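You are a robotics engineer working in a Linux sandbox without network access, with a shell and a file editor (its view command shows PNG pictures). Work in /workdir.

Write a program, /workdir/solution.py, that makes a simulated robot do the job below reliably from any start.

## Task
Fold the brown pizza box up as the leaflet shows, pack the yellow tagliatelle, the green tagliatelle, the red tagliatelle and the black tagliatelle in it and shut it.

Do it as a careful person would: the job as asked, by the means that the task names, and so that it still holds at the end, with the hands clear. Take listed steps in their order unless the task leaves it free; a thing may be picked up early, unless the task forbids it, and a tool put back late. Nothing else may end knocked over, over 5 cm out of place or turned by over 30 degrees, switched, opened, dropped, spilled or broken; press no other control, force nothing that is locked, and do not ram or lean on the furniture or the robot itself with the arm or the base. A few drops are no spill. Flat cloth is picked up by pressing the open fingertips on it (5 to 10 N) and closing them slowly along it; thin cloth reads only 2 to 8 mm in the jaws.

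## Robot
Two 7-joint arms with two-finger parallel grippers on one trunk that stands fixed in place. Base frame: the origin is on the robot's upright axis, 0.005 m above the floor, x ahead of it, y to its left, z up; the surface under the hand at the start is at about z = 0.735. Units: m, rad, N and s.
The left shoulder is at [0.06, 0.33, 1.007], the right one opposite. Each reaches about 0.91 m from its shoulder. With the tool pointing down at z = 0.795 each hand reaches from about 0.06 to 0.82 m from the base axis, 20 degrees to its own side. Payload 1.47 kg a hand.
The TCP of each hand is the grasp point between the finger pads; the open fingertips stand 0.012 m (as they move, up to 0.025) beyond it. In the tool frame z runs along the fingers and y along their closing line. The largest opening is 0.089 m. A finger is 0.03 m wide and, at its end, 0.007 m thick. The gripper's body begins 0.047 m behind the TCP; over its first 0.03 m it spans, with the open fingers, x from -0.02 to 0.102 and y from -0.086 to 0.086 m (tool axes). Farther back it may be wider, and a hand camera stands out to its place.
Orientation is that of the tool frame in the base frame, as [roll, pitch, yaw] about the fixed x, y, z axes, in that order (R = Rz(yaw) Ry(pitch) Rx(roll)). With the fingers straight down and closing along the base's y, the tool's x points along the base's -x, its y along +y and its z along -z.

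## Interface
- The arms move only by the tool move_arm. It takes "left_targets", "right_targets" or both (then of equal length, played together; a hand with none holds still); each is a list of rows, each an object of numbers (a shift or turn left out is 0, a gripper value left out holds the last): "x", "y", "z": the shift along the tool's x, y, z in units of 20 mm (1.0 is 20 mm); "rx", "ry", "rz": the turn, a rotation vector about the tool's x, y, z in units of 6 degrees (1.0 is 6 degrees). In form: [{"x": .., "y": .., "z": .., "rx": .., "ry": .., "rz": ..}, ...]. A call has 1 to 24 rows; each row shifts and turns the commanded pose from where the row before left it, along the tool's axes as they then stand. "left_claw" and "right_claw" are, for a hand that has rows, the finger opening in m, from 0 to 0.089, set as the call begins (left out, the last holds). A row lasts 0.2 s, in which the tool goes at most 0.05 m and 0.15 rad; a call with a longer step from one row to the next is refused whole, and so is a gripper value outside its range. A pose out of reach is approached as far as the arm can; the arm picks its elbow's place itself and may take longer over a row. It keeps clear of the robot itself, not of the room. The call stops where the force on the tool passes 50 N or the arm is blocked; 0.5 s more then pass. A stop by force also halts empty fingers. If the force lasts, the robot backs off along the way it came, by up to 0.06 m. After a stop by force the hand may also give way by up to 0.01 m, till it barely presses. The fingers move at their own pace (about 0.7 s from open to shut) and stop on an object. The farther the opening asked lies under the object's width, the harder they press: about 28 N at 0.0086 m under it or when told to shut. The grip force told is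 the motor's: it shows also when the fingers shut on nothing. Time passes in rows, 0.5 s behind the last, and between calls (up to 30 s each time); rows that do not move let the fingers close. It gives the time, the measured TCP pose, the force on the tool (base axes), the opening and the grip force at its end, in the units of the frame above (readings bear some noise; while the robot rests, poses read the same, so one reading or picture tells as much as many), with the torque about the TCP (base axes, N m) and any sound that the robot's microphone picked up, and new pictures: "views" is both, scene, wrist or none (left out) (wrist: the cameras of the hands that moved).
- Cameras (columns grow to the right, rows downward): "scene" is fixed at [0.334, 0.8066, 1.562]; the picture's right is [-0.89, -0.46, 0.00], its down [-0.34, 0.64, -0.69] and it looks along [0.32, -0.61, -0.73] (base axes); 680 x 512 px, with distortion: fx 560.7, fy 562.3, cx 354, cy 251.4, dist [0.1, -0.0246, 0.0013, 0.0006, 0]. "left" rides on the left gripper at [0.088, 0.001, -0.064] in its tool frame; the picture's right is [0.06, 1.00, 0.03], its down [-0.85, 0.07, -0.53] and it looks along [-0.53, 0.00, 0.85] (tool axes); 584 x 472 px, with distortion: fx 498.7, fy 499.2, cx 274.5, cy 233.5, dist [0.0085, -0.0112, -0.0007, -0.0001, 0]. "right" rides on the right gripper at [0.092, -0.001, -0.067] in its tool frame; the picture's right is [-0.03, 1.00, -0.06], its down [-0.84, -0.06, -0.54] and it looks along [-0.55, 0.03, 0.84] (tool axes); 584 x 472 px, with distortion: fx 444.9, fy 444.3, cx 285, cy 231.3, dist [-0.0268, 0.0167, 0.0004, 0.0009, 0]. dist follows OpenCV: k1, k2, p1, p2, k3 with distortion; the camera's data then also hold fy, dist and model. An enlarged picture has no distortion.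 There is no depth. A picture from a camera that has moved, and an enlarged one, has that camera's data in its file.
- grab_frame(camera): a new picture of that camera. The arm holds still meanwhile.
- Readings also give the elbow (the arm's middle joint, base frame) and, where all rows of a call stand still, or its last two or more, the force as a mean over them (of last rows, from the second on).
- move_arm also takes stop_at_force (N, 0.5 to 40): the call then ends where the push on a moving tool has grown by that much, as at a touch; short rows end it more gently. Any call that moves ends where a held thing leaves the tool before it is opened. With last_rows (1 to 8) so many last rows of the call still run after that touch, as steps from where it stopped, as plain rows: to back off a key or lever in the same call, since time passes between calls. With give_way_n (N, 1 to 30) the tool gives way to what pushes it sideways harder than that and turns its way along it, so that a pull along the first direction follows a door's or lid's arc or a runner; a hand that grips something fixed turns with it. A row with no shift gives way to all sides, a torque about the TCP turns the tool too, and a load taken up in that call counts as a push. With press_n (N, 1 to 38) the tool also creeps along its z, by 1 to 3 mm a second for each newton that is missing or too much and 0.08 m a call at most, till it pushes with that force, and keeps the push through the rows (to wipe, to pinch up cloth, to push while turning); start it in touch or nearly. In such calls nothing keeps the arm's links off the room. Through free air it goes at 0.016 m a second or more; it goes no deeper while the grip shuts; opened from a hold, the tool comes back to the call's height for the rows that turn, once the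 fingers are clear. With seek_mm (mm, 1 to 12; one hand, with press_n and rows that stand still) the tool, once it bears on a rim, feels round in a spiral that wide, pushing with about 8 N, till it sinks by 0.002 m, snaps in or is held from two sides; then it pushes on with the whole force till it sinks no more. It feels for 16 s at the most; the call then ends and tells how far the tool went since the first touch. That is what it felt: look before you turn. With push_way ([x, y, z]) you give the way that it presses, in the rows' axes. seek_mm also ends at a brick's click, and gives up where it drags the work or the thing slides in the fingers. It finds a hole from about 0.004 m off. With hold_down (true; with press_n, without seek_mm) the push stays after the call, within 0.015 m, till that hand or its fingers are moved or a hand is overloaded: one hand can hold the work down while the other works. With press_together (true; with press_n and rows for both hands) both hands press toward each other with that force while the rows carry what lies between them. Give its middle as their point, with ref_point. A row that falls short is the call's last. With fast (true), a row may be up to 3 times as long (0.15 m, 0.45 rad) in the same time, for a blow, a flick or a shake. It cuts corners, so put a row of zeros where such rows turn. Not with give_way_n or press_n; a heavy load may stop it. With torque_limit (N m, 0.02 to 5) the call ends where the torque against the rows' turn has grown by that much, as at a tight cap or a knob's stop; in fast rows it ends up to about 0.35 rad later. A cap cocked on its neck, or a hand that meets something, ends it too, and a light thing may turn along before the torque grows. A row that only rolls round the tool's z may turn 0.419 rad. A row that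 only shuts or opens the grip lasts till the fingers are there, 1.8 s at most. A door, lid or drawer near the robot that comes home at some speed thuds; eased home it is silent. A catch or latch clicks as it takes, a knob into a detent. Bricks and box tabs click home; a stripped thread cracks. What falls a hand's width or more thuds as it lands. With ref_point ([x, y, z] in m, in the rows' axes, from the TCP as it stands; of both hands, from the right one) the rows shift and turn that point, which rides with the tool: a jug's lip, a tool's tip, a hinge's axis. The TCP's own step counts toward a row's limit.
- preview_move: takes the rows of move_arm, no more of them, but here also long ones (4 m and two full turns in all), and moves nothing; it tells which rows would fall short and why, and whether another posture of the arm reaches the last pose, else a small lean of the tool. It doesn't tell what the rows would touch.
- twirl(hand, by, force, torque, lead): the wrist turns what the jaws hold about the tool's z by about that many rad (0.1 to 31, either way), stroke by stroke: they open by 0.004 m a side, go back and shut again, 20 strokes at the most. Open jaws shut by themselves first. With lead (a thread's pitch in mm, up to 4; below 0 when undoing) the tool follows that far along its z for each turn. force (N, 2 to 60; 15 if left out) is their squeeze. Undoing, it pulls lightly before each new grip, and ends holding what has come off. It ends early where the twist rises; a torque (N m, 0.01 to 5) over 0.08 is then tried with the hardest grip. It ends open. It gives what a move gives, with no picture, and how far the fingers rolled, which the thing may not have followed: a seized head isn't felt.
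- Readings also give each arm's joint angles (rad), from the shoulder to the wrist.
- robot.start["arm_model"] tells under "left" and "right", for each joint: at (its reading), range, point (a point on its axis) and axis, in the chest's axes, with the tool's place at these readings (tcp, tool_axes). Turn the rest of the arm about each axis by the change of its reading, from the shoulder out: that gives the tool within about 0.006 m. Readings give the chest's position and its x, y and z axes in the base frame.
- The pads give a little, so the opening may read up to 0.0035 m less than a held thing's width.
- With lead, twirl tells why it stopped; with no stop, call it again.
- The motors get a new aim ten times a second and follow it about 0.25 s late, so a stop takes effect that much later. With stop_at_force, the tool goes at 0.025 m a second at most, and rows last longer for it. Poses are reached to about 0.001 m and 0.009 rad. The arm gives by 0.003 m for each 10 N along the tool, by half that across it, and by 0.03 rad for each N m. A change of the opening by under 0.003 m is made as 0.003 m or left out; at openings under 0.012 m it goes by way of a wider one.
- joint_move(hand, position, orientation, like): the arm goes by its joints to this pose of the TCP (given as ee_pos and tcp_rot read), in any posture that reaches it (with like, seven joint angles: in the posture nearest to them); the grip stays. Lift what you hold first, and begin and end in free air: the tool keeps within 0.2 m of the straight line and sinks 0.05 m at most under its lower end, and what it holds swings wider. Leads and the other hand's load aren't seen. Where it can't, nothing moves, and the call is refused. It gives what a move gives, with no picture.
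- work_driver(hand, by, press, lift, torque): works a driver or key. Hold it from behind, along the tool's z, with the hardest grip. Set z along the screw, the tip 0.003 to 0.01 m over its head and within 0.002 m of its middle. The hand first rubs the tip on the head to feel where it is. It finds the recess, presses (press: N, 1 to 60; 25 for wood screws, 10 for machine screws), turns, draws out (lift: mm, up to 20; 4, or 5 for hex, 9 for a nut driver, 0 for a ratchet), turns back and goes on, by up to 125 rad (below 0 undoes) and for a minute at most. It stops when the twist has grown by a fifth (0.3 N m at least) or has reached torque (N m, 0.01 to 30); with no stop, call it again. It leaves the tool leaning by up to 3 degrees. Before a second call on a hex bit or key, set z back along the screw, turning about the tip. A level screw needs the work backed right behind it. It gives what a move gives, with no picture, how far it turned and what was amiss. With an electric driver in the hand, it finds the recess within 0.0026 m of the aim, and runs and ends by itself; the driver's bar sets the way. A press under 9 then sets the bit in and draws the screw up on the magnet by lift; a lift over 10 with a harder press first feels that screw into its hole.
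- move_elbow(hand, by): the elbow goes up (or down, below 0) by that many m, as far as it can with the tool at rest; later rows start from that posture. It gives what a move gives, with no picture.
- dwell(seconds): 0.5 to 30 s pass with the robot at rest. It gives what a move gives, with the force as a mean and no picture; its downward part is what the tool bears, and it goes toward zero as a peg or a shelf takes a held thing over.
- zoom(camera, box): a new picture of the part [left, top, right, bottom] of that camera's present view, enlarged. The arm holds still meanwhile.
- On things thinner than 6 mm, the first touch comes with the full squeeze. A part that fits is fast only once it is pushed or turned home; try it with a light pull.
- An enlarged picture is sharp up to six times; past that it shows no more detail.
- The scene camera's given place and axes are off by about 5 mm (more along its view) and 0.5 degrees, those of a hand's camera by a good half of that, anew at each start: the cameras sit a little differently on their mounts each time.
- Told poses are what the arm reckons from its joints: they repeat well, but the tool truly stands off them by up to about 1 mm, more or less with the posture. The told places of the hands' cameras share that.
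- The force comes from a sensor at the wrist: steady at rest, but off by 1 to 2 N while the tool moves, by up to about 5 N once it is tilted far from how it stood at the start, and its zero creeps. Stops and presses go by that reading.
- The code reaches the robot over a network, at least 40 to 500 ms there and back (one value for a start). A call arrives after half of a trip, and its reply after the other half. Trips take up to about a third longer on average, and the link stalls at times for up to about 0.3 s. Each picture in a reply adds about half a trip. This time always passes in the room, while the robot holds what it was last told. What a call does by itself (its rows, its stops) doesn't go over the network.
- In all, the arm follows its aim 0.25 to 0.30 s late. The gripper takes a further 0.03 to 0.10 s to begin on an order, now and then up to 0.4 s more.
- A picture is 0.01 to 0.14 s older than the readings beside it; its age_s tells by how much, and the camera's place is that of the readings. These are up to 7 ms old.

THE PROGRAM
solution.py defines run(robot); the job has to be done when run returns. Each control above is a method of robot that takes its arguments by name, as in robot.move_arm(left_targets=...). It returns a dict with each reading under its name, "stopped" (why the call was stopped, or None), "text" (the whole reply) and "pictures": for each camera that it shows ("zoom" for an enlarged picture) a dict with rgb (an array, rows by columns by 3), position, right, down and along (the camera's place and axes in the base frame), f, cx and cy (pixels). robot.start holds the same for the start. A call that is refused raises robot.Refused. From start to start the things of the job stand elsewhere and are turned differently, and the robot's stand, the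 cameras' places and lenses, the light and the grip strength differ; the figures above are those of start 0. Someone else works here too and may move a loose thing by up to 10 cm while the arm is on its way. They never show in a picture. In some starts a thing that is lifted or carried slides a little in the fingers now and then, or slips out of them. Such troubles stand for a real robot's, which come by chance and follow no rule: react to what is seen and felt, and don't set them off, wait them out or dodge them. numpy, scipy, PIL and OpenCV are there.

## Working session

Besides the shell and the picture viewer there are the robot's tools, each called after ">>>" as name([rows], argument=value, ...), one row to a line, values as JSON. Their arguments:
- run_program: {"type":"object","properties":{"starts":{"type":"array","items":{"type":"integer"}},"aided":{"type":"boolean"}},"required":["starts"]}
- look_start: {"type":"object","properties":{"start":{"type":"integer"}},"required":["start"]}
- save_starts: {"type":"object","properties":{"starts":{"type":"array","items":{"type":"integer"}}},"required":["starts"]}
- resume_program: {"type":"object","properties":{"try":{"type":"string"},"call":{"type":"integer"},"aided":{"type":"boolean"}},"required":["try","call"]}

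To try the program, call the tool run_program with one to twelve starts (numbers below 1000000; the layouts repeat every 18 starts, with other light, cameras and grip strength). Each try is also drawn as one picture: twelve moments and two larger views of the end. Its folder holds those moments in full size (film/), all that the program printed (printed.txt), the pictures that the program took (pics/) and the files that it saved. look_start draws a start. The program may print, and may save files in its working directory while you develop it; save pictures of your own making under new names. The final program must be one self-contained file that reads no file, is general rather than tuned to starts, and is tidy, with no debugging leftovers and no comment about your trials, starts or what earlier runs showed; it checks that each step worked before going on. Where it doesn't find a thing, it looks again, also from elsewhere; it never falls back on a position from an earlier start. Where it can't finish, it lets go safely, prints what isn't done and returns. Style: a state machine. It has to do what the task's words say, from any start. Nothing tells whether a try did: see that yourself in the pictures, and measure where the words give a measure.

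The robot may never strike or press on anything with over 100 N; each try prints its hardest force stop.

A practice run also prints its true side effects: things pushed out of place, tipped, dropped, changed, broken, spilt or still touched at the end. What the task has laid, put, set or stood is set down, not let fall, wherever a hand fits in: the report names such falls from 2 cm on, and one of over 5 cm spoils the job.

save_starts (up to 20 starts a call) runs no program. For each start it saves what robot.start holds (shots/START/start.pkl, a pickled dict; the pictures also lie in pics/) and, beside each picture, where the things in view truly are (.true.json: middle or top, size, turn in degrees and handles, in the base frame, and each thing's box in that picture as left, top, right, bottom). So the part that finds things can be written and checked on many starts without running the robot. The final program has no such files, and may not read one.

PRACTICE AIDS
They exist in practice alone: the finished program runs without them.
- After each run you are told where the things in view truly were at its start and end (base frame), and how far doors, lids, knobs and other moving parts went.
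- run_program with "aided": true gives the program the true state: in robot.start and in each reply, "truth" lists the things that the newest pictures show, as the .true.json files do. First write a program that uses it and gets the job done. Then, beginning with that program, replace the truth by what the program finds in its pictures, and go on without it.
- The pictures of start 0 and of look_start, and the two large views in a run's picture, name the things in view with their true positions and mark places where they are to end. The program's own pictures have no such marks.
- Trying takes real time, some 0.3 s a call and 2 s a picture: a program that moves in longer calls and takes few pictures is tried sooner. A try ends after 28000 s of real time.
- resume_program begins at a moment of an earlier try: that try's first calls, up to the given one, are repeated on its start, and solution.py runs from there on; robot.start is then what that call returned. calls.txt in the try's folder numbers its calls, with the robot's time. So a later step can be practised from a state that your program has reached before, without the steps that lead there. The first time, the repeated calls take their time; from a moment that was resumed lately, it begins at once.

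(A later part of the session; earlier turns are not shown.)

View /workdir/tmp/a.png

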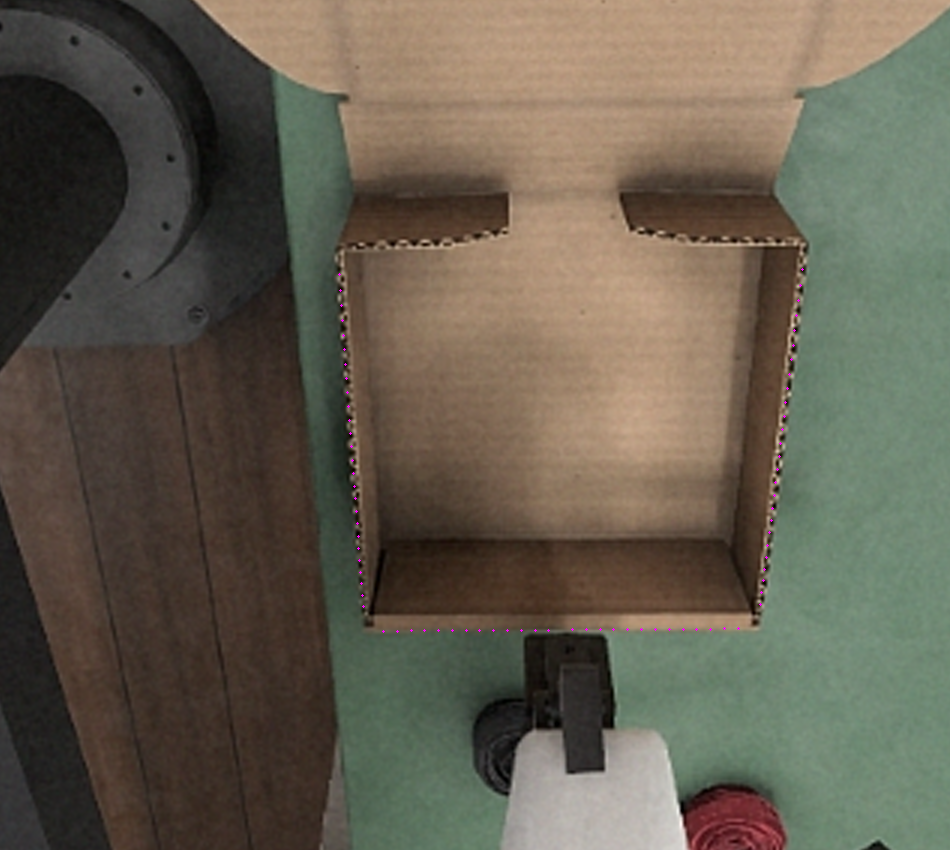

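```bash
cd /workdir && wc -l src/*.py && cat src/a_head.py src/b_arms.py
```

```text
   62 src/a_head.py
  220 src/b_arms.py
  231 src/c_eyes.py
  136 src/d_work.py
  382 src/e_job.py
  172 src/f_pack.py
 1203 total
"""Fold the pizza box as its leaflet shows, pack the four tagliatelle nests in it and shut it.

Lengths are in millimetres and angles in degrees. The box's frame has its origin on the table under
the middle of the bottom panel, y toward the lid and z up.
"""
import re

import cv2
import numpy as np
from scipy import ndimage
from scipy.optimize import least_squares
from scipy.spatial.transform import Rotation

X, Y, Z = np.eye(3)


class Failed(Exception):
    """A step that did not work."""


def vec(*values):
    return np.array(values, float)


def unit(v):
    return v / np.linalg.norm(v)


def cos(angle):
    return np.cos(np.radians(angle))


def sin(angle):
    return np.sin(np.radians(angle))


def bearing(x, y):
    return np.degrees(np.arctan2(y, x))


def turn(axis, angle):
    return Rotation.from_rotvec(unit(np.asarray(axis, float)) * np.radians(angle)).as_matrix()


def span(start, end, step):
    """Values from start (left out) to end, at most step apart."""
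    return np.linspace(start, end, max(1, int(np.ceil(abs(end - start) / step))) + 1)[1:]


class Frame:
    """A place and heading on the table."""

    def __init__(self, origin, yaw):
        self.origin, self.yaw, self.axes = np.array(origin, float), yaw, turn(Z, yaw)

    def world(self, points):
        return np.asarray(points, float) @ self.axes.T + self.origin

    def local(self, points):
        return (np.asarray(points, float) - self.origin) @ self.axes


# ---------------------------------------------------------------- the hands

SHOULDERS = {"left": vec(60, 330, 1007), "right": vec(60, -330, 1007)}
WRIST_REACH = 628.0
WIDE_OPEN = 89.0
HALF_FINGER, TIP_THICKNESS, BACK_THICKNESS = 16.0, 6.3, 14.0
CAMERA_PLACE, CAMERA_AXIS = vec(90, 0, -65), vec(-0.53, 0, 0.85)


def finger_length(opening):
    """How far the fingertips stand beyond the TCP; they swing on links 55 mm long."""
    return np.sqrt(55.0 ** 2 - (opening / 2 - 9.0) ** 2) - 30.0


def downward(yaw, lean=0.0, toward=-X):
    """The tool pointing down, turned by yaw, with the wrist leaning toward a level direction."""
    return turn(np.cross(Z, toward), lean) @ turn(Z, yaw) @ np.diag([-1.0, 1.0, -1.0])


def pointing(along, camera_side):
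    return np.column_stack([camera_side, np.cross(along, camera_side), along])


def tip_droop(axes, opening=0.0):
    """How far the lowest corner of the fingertips lies under their middle."""
    return HALF_FINGER * abs(axes[2, 0]) + (opening / 2 + TIP_THICKNESS) * abs(axes[2, 1])


def hull(opening, margin):
    """Points on the fingers, their links, the gripper's body and its camera, from the fingertips in tool axes."""
    pad = opening / 2
    slices = ((3, -16, 16, pad + 2), (12, -16, 16, pad + 14), (48, -16, 16, pad + 24), (72, -20, 20, pad + 42),
              (75, 20, 105, 25), (105, 20, 105, 25), (110, -58, 38, 50), (150, -58, 38, 50))  # behind, x range, half y
    return np.array([(x, side * (half + margin), -behind) for behind, low, high, half in slices
                     for x in np.linspace(low - margin, high + margin, 5) for side in (1, -1, 0)[:2 if behind < 75 else 3]])


class Link:
    """The robot and its latest readings."""

    def __init__(self, robot):
        self.robot, self.reading = robot, robot.start
        self.clicks = 0

    def play(self, paths, **options):
        """Leads the hands together along their paths of TCP poses; gives the reason if they were stopped."""
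        while any(paths.values()):
            count = min(24, max(map(len, paths.values())))
            rows = {f"{hand.name}_targets": [hand.row(*path[k]) if k < len(path) else {} for k in range(count)]
                    for hand, path in paths.items()}
            self.reading = self.robot.move_arm(**rows, **options)
            self.clicks += self.reading["text"].count("click")
            stopped = self.reading["stopped"]
            if stopped:
                for hand in paths:
                    hand.trust_reading()
                if "left the tool" not in stopped or any(hand.carrying for hand in paths):
                    return stopped
                row = re.search(r"in row (\d+)", self.reading["text"])
                count = int(row[1]) if row else count
            paths = {hand: hand.subdivide(path[count:]) for hand, path in paths.items()}
        return None


class Hand:
    """One gripper, moved by the point between its fingertips."""

    def __init__(self, link, name):
        self.link, self.name, self.camera = link, name, Camera()
        self.opening = self.width
        self.loaded = self.carrying = False
        self.aim, self.aim_axes = self.tcp, self.axes

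    def read(self, key):
        return np.array(self.link.reading[f"{self.name}_{key}"], float)

    @property
    def tcp(self):
        return self.read("ee_pos") * 1000

    @property
    def axes(self):
        return Rotation.from_euler("xyz", self.read("tcp_rot")).as_matrix()

    @property
    def width(self):
        return float(self.read("gripper_width")) * 1000

    @property
    def tip(self):
        return self.tcp + self.axes[:, 2] * finger_length(self.width)

    @property
    def aim_tip(self):
        return self.aim + self.aim_axes[:, 2] * finger_length(self.opening)

    @property
    def force(self):
        return self.read("mean force" if f"{self.name}_mean force" in self.link.reading else "force")

    @property
    def holds_something(self):
        return self.width > self.opening + 0.8

    def view(self):
        return View(self.link.robot.grab_frame(camera=self.name)["pictures"][self.name], self.camera)

    def homeward(self, point):
        """The level way from a point to the shoulder."""
        return (SHOULDERS[self.name] - point) * [1, 1, 0]

    def heading(self, point):
        return bearing(*-self.homeward(point)[:2])

    def wrist_distance(self, tip, axes):
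        """How far the wrist joint is from the shoulder with the shut fingertips at this pose."""
        along = axes[:, 2]
        rest = SHOULDERS[self.name] - (tip - 272.0 * along)
        return np.hypot(rest @ along, np.linalg.norm(rest - (rest @ along) * along) - 76.0)

    def wrist_turn(self, tip, axes):
        """The tool's yaw, counted so that the camera never passes the shoulder, where the last joint ends."""
        middle = self.heading(tip) + (160 if self.name == "left" else -160)
        return (bearing(axes[1, 1] - axes[0, 0], -axes[0, 1] - axes[1, 0]) - middle + 180) % 360 + middle - 180

    def least_lean(self, tips, yaw, toward):
        """The least lean with which all these points are in reach."""
        return next((lean for lean in range(0, 50, 2)
                     if all(self.wrist_distance(tip, downward(yaw, lean, toward)) < WRIST_REACH for tip in tips)), 50)

    def trust_reading(self, share=1.0):
        """Draws the pose that the rows start from toward the measured one; for an unloaded hand."""
        error = Rotation.from_matrix(self.aim_axes.T @ self.axes).as_rotvec()
        self.aim = self.aim + share * (self.tcp - self.aim)
        self.aim_axes = self.aim_axes @ Rotation.from_rotvec(share * error).as_matrix()
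        self.loaded = False

    def subdivide(self, targets, step=45.0):
        """These TCP poses, with as many between them as the rows' limits ask for."""
        path = [(self.aim, self.aim_axes)]
        for place, axes in targets:
            start, start_axes = path[-1]
            rotation = Rotation.from_matrix(start_axes.T @ axes).as_rotvec()
            rows = max(1, np.linalg.norm(place - start) / step - 1e-6, np.linalg.norm(rotation) / 0.14 - 1e-6)
            path += [(start + k * (place - start), start_axes @ Rotation.from_rotvec(k * rotation).as_matrix())
                     for k in span(0, 1, 1 / rows)]
        return path[1:]

    def path(self, poses, step=45.0):
        return self.subdivide([(tip - axes[:, 2] * finger_length(self.opening), axes) for tip, axes in poses], step)

    def row(self, place, axes):
        rotation = Rotation.from_matrix(self.aim_axes.T @ axes).as_rotvec()
        values = [*(self.aim_axes.T @ (place - self.aim) / 20), *(np.degrees(rotation) / 6)]
        self.aim, self.aim_axes = place, axes
        return dict(zip(("x", "y", "z", "rx", "ry", "rz"), map(float, values)))

    def follow(self, poses, opening=None, step=45.0, rest=0, **options):
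        """Moves through (tip, axes) poses, then rests for some rows; gives the reason if it was stopped."""
        if opening is not None:
            self.opening = opening
            options[f"{self.name}_claw"] = float(opening) / 1000
        path = self.path(poses, step)
        return self.link.play({self: path + (path[-1:] or [(self.aim, self.aim_axes)]) * rest}, **options)

    def travel(self, poses, opening=None, **options):
        """Moves through poses that end in free air; gives how far the last one was missed."""
        if self.follow(poses, opening, **options):
            raise Failed(f"the {self.name} hand was stopped on its way")
        missed = np.linalg.norm(self.tcp - self.aim)
        self.trust_reading(1.0 if self.loaded or missed > 2 else 0.5)
        return missed

    def shifted(self, *shifts):
        return [(self.aim_tip + shift, self.aim_axes) for shift in shifts]

    def grip(self, opening):
        self.follow([], opening, rest=1)
        return self.width

    def roll_for(self, tip, axes):
        """Rolls the tool about its own axis till it is turned as in this pose."""
        angle = self.wrist_turn(tip, axes) - self.wrist_turn(self.aim_tip, self.aim_axes)
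        self.link.play({self: [(self.aim, self.aim_axes @ turn(Z, -part)) for part in span(0, angle, 23)]})
        self.trust_reading()

    def go(self, tip, axes, level, opening=None):
        """Goes to a pose in free air: up to a level, across, and down."""
        here = self.aim_tip
        poses = self.shifted((level - here[2]) * Z) if here[2] < level - 3 else []
        if abs(self.wrist_turn(tip, axes) - self.wrist_turn(here, self.aim_axes)) > 70:
            if poses:
                self.travel(poses)
            self.roll_for(tip, axes)
            poses = []
        if self.travel(poses + [(vec(*tip[:2], max(level, tip[2])), axes), (tip, axes)], opening) > 2:
            self.travel([(tip, axes)])

    def feel(self, shift, force=3.0, step=2.0):
        """Creeps by the shift till the tool touches something; tells whether it did."""
        return bool(self.follow(self.shifted(shift), step=step, stop_at_force=force))

    def press(self, direction, force, rows, poses=(), **options):
        """Pushes with a force, or with what the outstretched arm can give, through the poses and some rows more."""
        most = np.interp(np.linalg.norm(self.homeward(self.tip)), [620, 700, 790, 840], [38, 34, 28, 24])
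        way = [float(value) for value in self.aim_axes.T @ unit(direction)]
        stopped = self.follow(poses, rest=rows, press_n=float(min(force, most)), push_way=way, **options)
        self.loaded = True
        return stopped

    def bearing_down(self):
        """The way to push so that the arm, as it gives, bears straight down."""
        return unit(0.35 * unit(self.homeward(self.tip)) - Z)

    def lift_off(self, height=45.0):
        """Ends a downward push and rises."""
        back = -self.bearing_down() * min(27, 0.75 * np.linalg.norm(self.force))
        self.travel(self.shifted(back, back + height * Z), step=20)
```

```bash
cd /workdir && cat src/c_eyes.py
```

```text
# ---------------------------------------------------------------- the box's pattern

CARD = 3.0
SIDE_HINGE, SIDE_HEIGHT = 81.5, 53.5
FRONT_HINGE, TOP_HINGE, FRONT_EDGE = -86.5, -140.0, -199.0
BACK_HINGE, WALL_HEIGHT, LID_LENGTH = vec(0, 86.5, 1.5), 53.0, 164.0
WING_HINGE = 77.0
TABLE_HEIGHT = 735.0


def lid_axes(angle):
    """The ways along a panel raised by this angle behind the tray, and out of its inner face."""
    return vec(0, cos(angle), sin(angle)), vec(0, -sin(angle), cos(angle))


def edge_marks(height, *lines):
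    """Points with outward normals along lines that run counterclockwise, and their mirror images."""
    marks = []
    for line in lines:
        for start, end in zip(np.array(line[:-1], float), np.array(line[1:], float)):
            length, way = np.linalg.norm(end - start), unit(end - start)
            for run in np.linspace(5, length - 5, int(length / 6)):
                marks.append([[*(start + run * way), height], [way[1], -way[0], 0]])
    return np.concatenate([marks, np.array(marks) * [-1, 1, 1]])


FRONT_MARKS = edge_marks(CARD, [(0, -199), (28, -199)], [(29, -201.6), (61, -201.6)], [(76, -199), (79, -147)])
SIDE_MARKS = edge_marks(CARD, [(88, -143.3), (123, -143.3), (133, -123), (133, -86)], [(135, -84), (135, 84)],
                        [(133, 86), (133, 123), (123, 143), (100, 143)])
LID_MARKS = edge_marks(CARD, [(104, 163), (113, 177), (122.3, 195), (122.3, 279), (78, 296.3)],
                       [(72.4, 303.3), (60.8, 347.8), (0, 347.8)])
BLANK_MARKS = np.concatenate([FRONT_MARKS, SIDE_MARKS, LID_MARKS])
RIM_MARKS = edge_marks(56.0, [(0, -88), (80, -88)], [(83, -80), (83, 80)])


# ---------------------------------------------------------------- seeing

class Camera:
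    """What is learnt about a hand's camera: how it sits off its told place, and how it sees the table."""

    SPREAD = vec(3, 3, 3, 0.3, 0.3, 0.3, 0.005)  # shift, turn, focal length

    def __init__(self):
        self.correction = np.zeros(len(self.SPREAD))
        self.table_tint = None


class View:
    """A picture, with its colours taken relative to the table's."""

    def __init__(self, picture, camera):
        self.picture, self.camera = picture, camera
        self.told_axes = np.column_stack([picture[key] for key in ("right", "down", "along")])
        self.told_place = np.array(picture["position"]) * 1000
        rgb = picture["rgb"].astype(np.float32)
        self.sharp = cv2.GaussianBlur(rgb[..., 0], (0, 0), 0.7)
        level = np.log(cv2.GaussianBlur(rgb, (0, 0), 1.2) + 6)
        tint, light = level[..., ::2] - level[..., 1:2], level[..., 1]
        lit = light > np.percentile(light, 85) - 0.7
        if camera.table_tint is None:
            greenest = lit & (tint[..., 0] < np.percentile(tint[lit, 0], 10) + 0.08)
            camera.table_tint = np.median(tint[greenest], axis=0)
        self.red, self.blue = np.moveaxis(tint - camera.table_tint, -1, 0)
        plain = (abs(self.red) < 0.11) & (abs(self.blue) < 0.16)
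        self.light = light - np.median(light[plain & lit] if (plain & lit).sum() > 2000 else light[lit])
        self.table = plain & (self.light > -0.6)
        self.card = (self.red > 0.17) & (self.red < 0.7) & (abs(self.blue + 0.14) < 0.2) & (self.light > -0.45)
        dark, _ = ndimage.label(ndimage.binary_opening(self.light < -0.45, iterations=3))
        self.shown = ~ndimage.binary_dilation((dark > 0) & np.isin(dark, dark[-2]), iterations=4)

    @property
    def place(self):
        return self.told_place + self.told_axes @ self.camera.correction[:3]

    def project(self, points):
        axes = self.told_axes @ Rotation.from_rotvec(np.radians(self.camera.correction[3:6])).as_matrix()
        seen = (points - self.place) @ axes
        x, y = (np.clip(seen[..., k] / np.maximum(seen[..., 2], 1), -1.2, 1.2) for k in (0, 1))
        k1, k2, p1, p2, k3 = self.picture["dist"]
        r2 = x * x + y * y
        radial = 1 + self.camera.correction[6] + r2 * (k1 + r2 * (k2 + r2 * k3))
        column = self.picture["f"] * (x * radial + 2 * p1 * x * y + p2 * (r2 + 2 * x * x)) + self.picture["cx"]
        row = self.picture["fy"] * (y * radial + 2 * p2 * x * y + p1 * (r2 + 2 * y * y)) + self.picture["cy"]
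        return np.stack([column, row], -1)

    @staticmethod
    def sample(image, pixels):
        return ndimage.map_coordinates(image.astype(np.float32), [pixels[..., 1], pixels[..., 0]], order=1)

    def at(self, image, points):
        return self.sample(image, self.project(points))

    def contrast(self, points, normals, gap):
        """How well card lies inside these marks and table outside them; along the last axis but one."""
        image = self.card.astype(np.float32) - self.table
        return (self.at(image, points - gap * normals) - self.at(image, points + gap * normals)).mean(-1) / 2

    def edges(self, points, normals, reach):
        """Seeks the card's edge across each mark: which are found, at which pixels, and their normals."""
        pixels = self.project(points)
        along = self.project(points + np.cross(Z, normals)) - pixels
        along /= np.linalg.norm(along, axis=1, keepdims=True) + 1e-9
        across = along[:, ::-1] * [1, -1]
        across *= np.sign(((self.project(points + normals) - pixels) * across).sum(1, keepdims=True))
        steps = np.arange(-reach, reach + 0.1, 0.25)
        line = pixels[:, None] + steps[:, None] * across[:, None]
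        profile = sum(self.sample(self.sharp, line + k * along[:, None]) for k in range(-2, 3))
        fall = -ndimage.gaussian_filter1d(profile, 2.0, order=1, mode="nearest")
        gap = (3.0 + 2.0 * self.picture["f"] / np.linalg.norm(points - self.place, axis=1))[:, None, None]
        fall *= self.sample(self.card, line - 3 * across[:, None]) > 0.5
        fall *= self.sample(self.card, line + gap * across[:, None]) < 0.5
        found = fall.max(1) > 6
        return found, (pixels + steps[fall.argmax(1), None] * across)[found], across[found]


def search_box(views, marks, guess, shift, twist):
    """The best place for the marks within a shift and a twist of the guess."""
    while shift > 8:
        step = shift / 12
        shifts = np.mgrid[-12:13, -12:13, 0:1].reshape(3, -1).T * step
        yaws = guess.yaw + np.linspace(-twist, twist, 2 * int(np.ceil(twist / step * 3)) + 1)
        scores = []
        for yaw in yaws:
            frame = Frame(guess.origin, yaw)
            points, normals = frame.world(marks[::3, 0]) + shifts[:, None], marks[::3, 1] @ frame.axes.T
            scores.append(sum(view.contrast(points, normals, max(step, 4)) for view in views))
        row, column = np.unravel_index(np.argmax(scores), np.shape(scores))
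        guess, shift, twist = Frame(guess.origin + shifts[column], yaws[row]), shift / 5, min(twist, step / 2)
    return guess


def fit_box(views, marks, guess, cameras=(), free_height=False):
    """Fits the marks to the edges in the views, and with them the cameras' corrections if any are named.

    Gives the frame and how many marks bear it out in its weakest direction.
    """
    spread = np.tile(Camera.SPREAD, len(cameras))

    def frame_of(values):
        for camera, correction in zip(cameras, values[4:].reshape(-1, len(Camera.SPREAD))):
            camera.correction = correction
        return Frame([*values[:2], values[2] if free_height else guess.origin[2]], values[3])

    def misses(values):
        points = frame_of(values).world(marks[:, 0])
        return np.concatenate([((view.project(points[found]) - pixels) * across).sum(1)
                               for view, (found, pixels, across) in zip(views, edges)])

    def costs(values):
        miss, scale = misses(values), reach / 5
        damped = np.sign(miss) * scale * np.sqrt(np.log1p((miss / scale) ** 2))
        return np.concatenate([damped, 0.01 * (values[:4] - first[:4]), 1.5 * values[4:] / spread])

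    first = values = np.concatenate([guess.origin, [guess.yaw], *(camera.correction for camera in cameras)])
    for reach in (16, 8, 4):
        frame = frame_of(values)
        edges = [view.edges(frame.world(marks[:, 0]), marks[:, 1] @ frame.axes.T, reach) for view in views]
        values = least_squares(costs, values, x_scale="jac", max_nfev=30).x
    normals = np.concatenate([marks[found, 1, :2] for found, _, _ in edges])[abs(misses(values)) < 2]
    return frame_of(values), np.linalg.eigvalsh(normals.T @ normals)[0]


def find_table_edge(views, height):
    """A frame on the table's near edge, with its x pointing into the table."""
    xs, ys = np.arange(200.0, 700), np.arange(-400.0, 700, 10)
    grid = np.stack([*np.meshgrid(xs, ys), np.full((len(ys), len(xs)), height)], -1)
    points = []
    for view in views:
        for y, table, beyond in zip(ys, view.at(view.table, grid) > 0.5, view.at(view.light < -0.45, grid) > 0.5):
            first = ndimage.binary_opening(table, np.ones(12)).argmax()
            if first > 25 and beyond[first - 25:first - 4].all():
                points.append((xs[first], y))
    x, y = np.reshape(points, (-1, 2)).T
    lines = [abs(x - x0 - slope * (y - y0)) < 4 for x0, y0 in points for slope in np.arange(-0.4, 0.4, 0.01)]
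    on_line = max(lines, key=np.sum, default=np.zeros(0))
    if on_line.sum() < 15:
        return None
    slope, offset = np.polyfit(y[on_line], x[on_line], 1)
    return Frame((offset, 0, height), -bearing(1, slope))


def seen_blocked(views, edge, points):
    """Which points some view shows, and none shows against table, card or floor."""
    shown = free = np.zeros(points.shape[:-1], bool)
    for view in views:
        behind = view.place + (points - view.place) * (view.place[2] - edge.origin[2]) / (view.place[2] - points[..., 2:])
        floor = (edge.local(behind)[..., 0] < 5) & (view.at(view.shown & (view.light < -0.2), points) > 0.5)
        free = free | floor | (view.at(view.table | view.card, points) > 0.5)
        shown = shown | (view.at(view.shown, points) > 0.5)
    return shown & ~free


NEST_COLOURS = {
    "yellow": lambda view: (view.blue < -0.32) & (view.red > 0.17) & (view.red < 0.7),
    "green": lambda view: (view.blue < -0.24) & (view.red < 0.17),
    "red": lambda view: (view.red > 0.55) & (view.blue > -0.4),
    "black": lambda view: (view.light < -0.5) & (view.blue > -0.1) & (view.red > 0.08) & (view.red < 0.5),
}
NEST_HEIGHT = 26.0


def find_nests(view, colour, height):
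    """The round patches of a colour and of a nest's size, best first, as (middle, width, likeness)."""
    xs, ys = np.arange(250.0, 1000, 1.5), np.arange(-650.0, 650, 1.5)
    grid = np.stack([*np.meshgrid(xs, ys), np.full((len(ys), len(xs)), height + NEST_HEIGHT / 2)], -1)
    mask = (view.at(NEST_COLOURS[colour](view), grid) > 0.5).astype(np.uint8)
    for operation, size in ((cv2.MORPH_CLOSE, 5), (cv2.MORPH_OPEN, 5)):
        mask = cv2.morphologyEx(mask, operation, cv2.getStructuringElement(cv2.MORPH_ELLIPSE, (size, size)))
        mask = ndimage.binary_fill_holes(mask).astype(np.uint8)
    labels, _ = ndimage.label(mask)
    nests = []
    for label in np.flatnonzero(abs(np.bincount(labels.ravel()) - 1100) < 600):
        patch = grid[labels == label]
        middle = patch.mean(0)
        sight = (middle - view.place) / (view.place[2] - middle[2]) * [1, 1, 0]
        offsets = (patch - middle) @ np.column_stack([unit(sight), np.cross(Z, unit(sight))])
        width = 4 * offsets[:, 1].std()
        length = width + 0.5 * NEST_HEIGHT * np.linalg.norm(sight)
        inside = (np.linalg.norm(offsets / [length, width], axis=1) < 0.5).sum()
        likeness = inside / (len(patch) + np.pi / 4 * length * width / 1.5 ** 2 - inside)
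        if 40 < width < 63 and likeness > 0.82:
            nests.append((middle, width, likeness))
    return sorted(nests, key=lambda nest: -nest[2])


def find_in_tray(view, colour, box):
    """Where a nest lies in the tray, in the box's frame, or None; walls and neighbours may hide part of it."""
    grid = np.moveaxis(np.mgrid[-72:73:2, -72:73:2, 22:23], 0, -1)[:, :, 0]
    share = ndimage.gaussian_filter(view.at(NEST_COLOURS[colour](view), box.world(grid)), 7, mode="constant")
    return grid[share > 0.8 * share.max()].mean(0) if share.max() > 0.4 else None
```

```bash
cd /workdir && cat src/d_work.py
```

```text
# ---------------------------------------------------------------- handling the box

class Bench:
    """The two hands, what they know of the table and the box, and the moves that several steps share."""

    def __init__(self, robot):
        self.link = Link(robot)
        self.left, self.right = Hand(self.link, "left"), Hand(self.link, "right")
        self.holder = self.edge = None
        self.box = Frame((560, 150, TABLE_HEIGHT), 0.0)
        self.survey_views = []

    @property
    def box(self):
        """Where the box was last seen, shifted as far as the fingers that hold it down have given since."""
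        drift = (self.holder.tip - self.anchor) * [1, 1, 0] if self.holder else 0
        return Frame(self.sighted.origin + drift, self.sighted.yaw)

    @box.setter
    def box(self, frame):
        self.sighted, self.anchor = frame, self.holder.tip if self.holder else None

    def pose(self, point, axes):
        return self.box.world(point), self.box.axes @ axes

    def level(self, height):
        return self.box.origin[2] + height

    def hover(self, hand, point, axes, height, opening=0.0):
        hand.go(*self.pose(point, axes), self.level(height), opening)

    def look(self, hand, target, axes, distance, height=150.0):
        """The view of a point from that far away."""
        tip = target - axes @ (distance * CAMERA_AXIS + CAMERA_PLACE - finger_length(WIDE_OPEN) * Z)
        hand.go(tip, axes, self.level(height), WIDE_OPEN)
        return hand.view()

    def look_at_lid(self, more=0.0):
        target = self.box.world((0, 225, 0))
        return self.look(self.left, target, downward(max(self.left.heading(target) + 22, 10)), 330 + more, 130 + more)

    def look_down(self, hand, target, distance):
        home = hand.homeward(target)
        return self.look(hand, target, downward(bearing(*home[:2]), 30, home), distance, 240)

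    def look_into_tray(self, more=0.0):
        return self.look(self.left, *self.pose((-30, -10, 50), downward(270)), 480 + more / 3, 240)

    def locate(self, look, marks):
        """Finds the box anew; where it isn't near its last place, looks from farther off and searches."""
        for more in (0, 60, 120):
            view = look(more)
            guess = search_box([view], marks, self.box, 120, 25) if more else self.box
            box, support = fit_box([view], marks, guess)
            seen(self, 'locate', view, box, marks, support)  #D
            if support >= 12 and view.contrast(box.world(marks[:, 0]), marks[:, 1] @ box.axes.T, 5) > 0.2:
                self.box = box
                return view
        raise Failed("the box was lost from sight")

    def clearance(self, footprint):
        """A function that tells how far this footprint, in some frame, stays from the things on the table."""
        grid = self.edge.world(np.moveaxis(np.mgrid[5:450:4, -450:800:4, 5:6], 0, -1)[:, :, 0])
        blocked = ndimage.binary_opening(seen_blocked(self.survey_views, self.edge, grid), np.ones((3, 3)))
        things = grid[blocked & ~ndimage.binary_erosion(blocked)]

        def gap(frame):
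            x, y, _ = frame.local(things).T
            return min(np.hypot(np.maximum(abs(x) - half, 0), y - np.clip(y, front, back)).min(initial=500)
                       for half, front, back in footprint)
        return gap

    def plan_shift(self, stations, footprint, poses):
        """The frames on the way to the free station at which the hands best reach these poses."""
        gap = self.clearance(footprint)
        least = min(8, gap(self.box) - 1)

        def cost(frame):
            reach = max(hand.wrist_distance(frame.world(point), frame.axes @ axes) for hand, point, axes in poses)
            return (max(reach, 560) + 30 * max(0, 16 - gap(frame)) + abs(frame.yaw - self.edge.yaw)
                    + 0.05 * np.linalg.norm(frame.origin - self.box.origin))

        goal = min(stations, key=cost)
        ways = [[Frame(self.box.origin + k * (goal.origin - self.box.origin) + bow * sin(180 * k) * self.edge.axes @ Y,
                       self.box.yaw + k * (goal.yaw - self.box.yaw)) for k in span(0, 1, 1 / 16)]
                for bow in (0, 15, 30, 50, 80)]
        log('station', fm(self.edge.local(self.box.origin)), round(self.box.yaw - self.edge.yaw), '->', fm(self.edge.local(goal.origin)), round(goal.yaw - self.edge.yaw), 'cost', round(cost(goal)), 'gap', round(gap(goal)))  #D
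        return max(ways, key=lambda way: min(least, *map(gap, way)))

    def is_at(self, frame, distance, angle):
        return np.linalg.norm((frame.origin - self.box.origin)[:2]) < distance and abs(frame.yaw - self.box.yaw) < angle

    def hold(self, hand, place, axes, force, height=100.0):
        """Holds the card down with the shut fingertips; the other hand then lets go."""
        self.hover(hand, vec(*place, CARD + tip_droop(axes) + 4), axes, height)
        if hand.press(hand.bearing_down(), force, 12, hold_down=True):
            hand.press(hand.bearing_down(), 0.8 * force, 8, hold_down=True)
        note(self, 'hold', hand)  #D
        if hand.force[2] < 0.4 * force:
            raise Failed(f"the {hand.name} hand does not bear on the card")
        self.let_go()
        self.holder, self.anchor = hand, hand.tip

    def holds(self, hand):
        if self.holder and self.holder.force[2] < 9:
            self.let_go()
        return self.holder is hand

    def let_go(self, height=45.0):
        if self.holder:
            self.sighted, hand, self.holder = self.box, self.holder, None
            hand.lift_off(height)

    def pry(self, hand, hinge, out, length, axes, half, force, angle):
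        """Swings a flat panel up by pressing on its edge, far enough for it to stay off the table."""
        self.hover(hand, hinge + (length + half + 5) * out + (6 + tip_droop(axes)) * Z, axes, 70)
        out, zero = self.box.axes @ out, hand.force
        hand.feel(-18 * Z)
        note(self, 'table', hand)  #D
        hand.press(-out, force, 10)
        note(self, 'loaded', hand)  #D

        def way(a):
            return cos(a) * out + sin(a) * Z

        for start, end, push in angle / 3 * vec((0, 1, 0.45), (1, 2, 1.9), (2, 3, 3)):
            arc = hand.shifted(*(length * (way(a) - way(start)) for a in span(start, end, 3)))
            lifted = not hand.press(-way(push), force, 0, arc) and (hand.force - zero) @ way(end) > 3
            note(self, 'pry', hand)  #D
            if not lifted:
                break
        hand.travel(hand.shifted(24 * way(angle), 14 * way(angle) + 32 * out), step=15)
        note(self, 'off', hand)  #D
        return lifted
```

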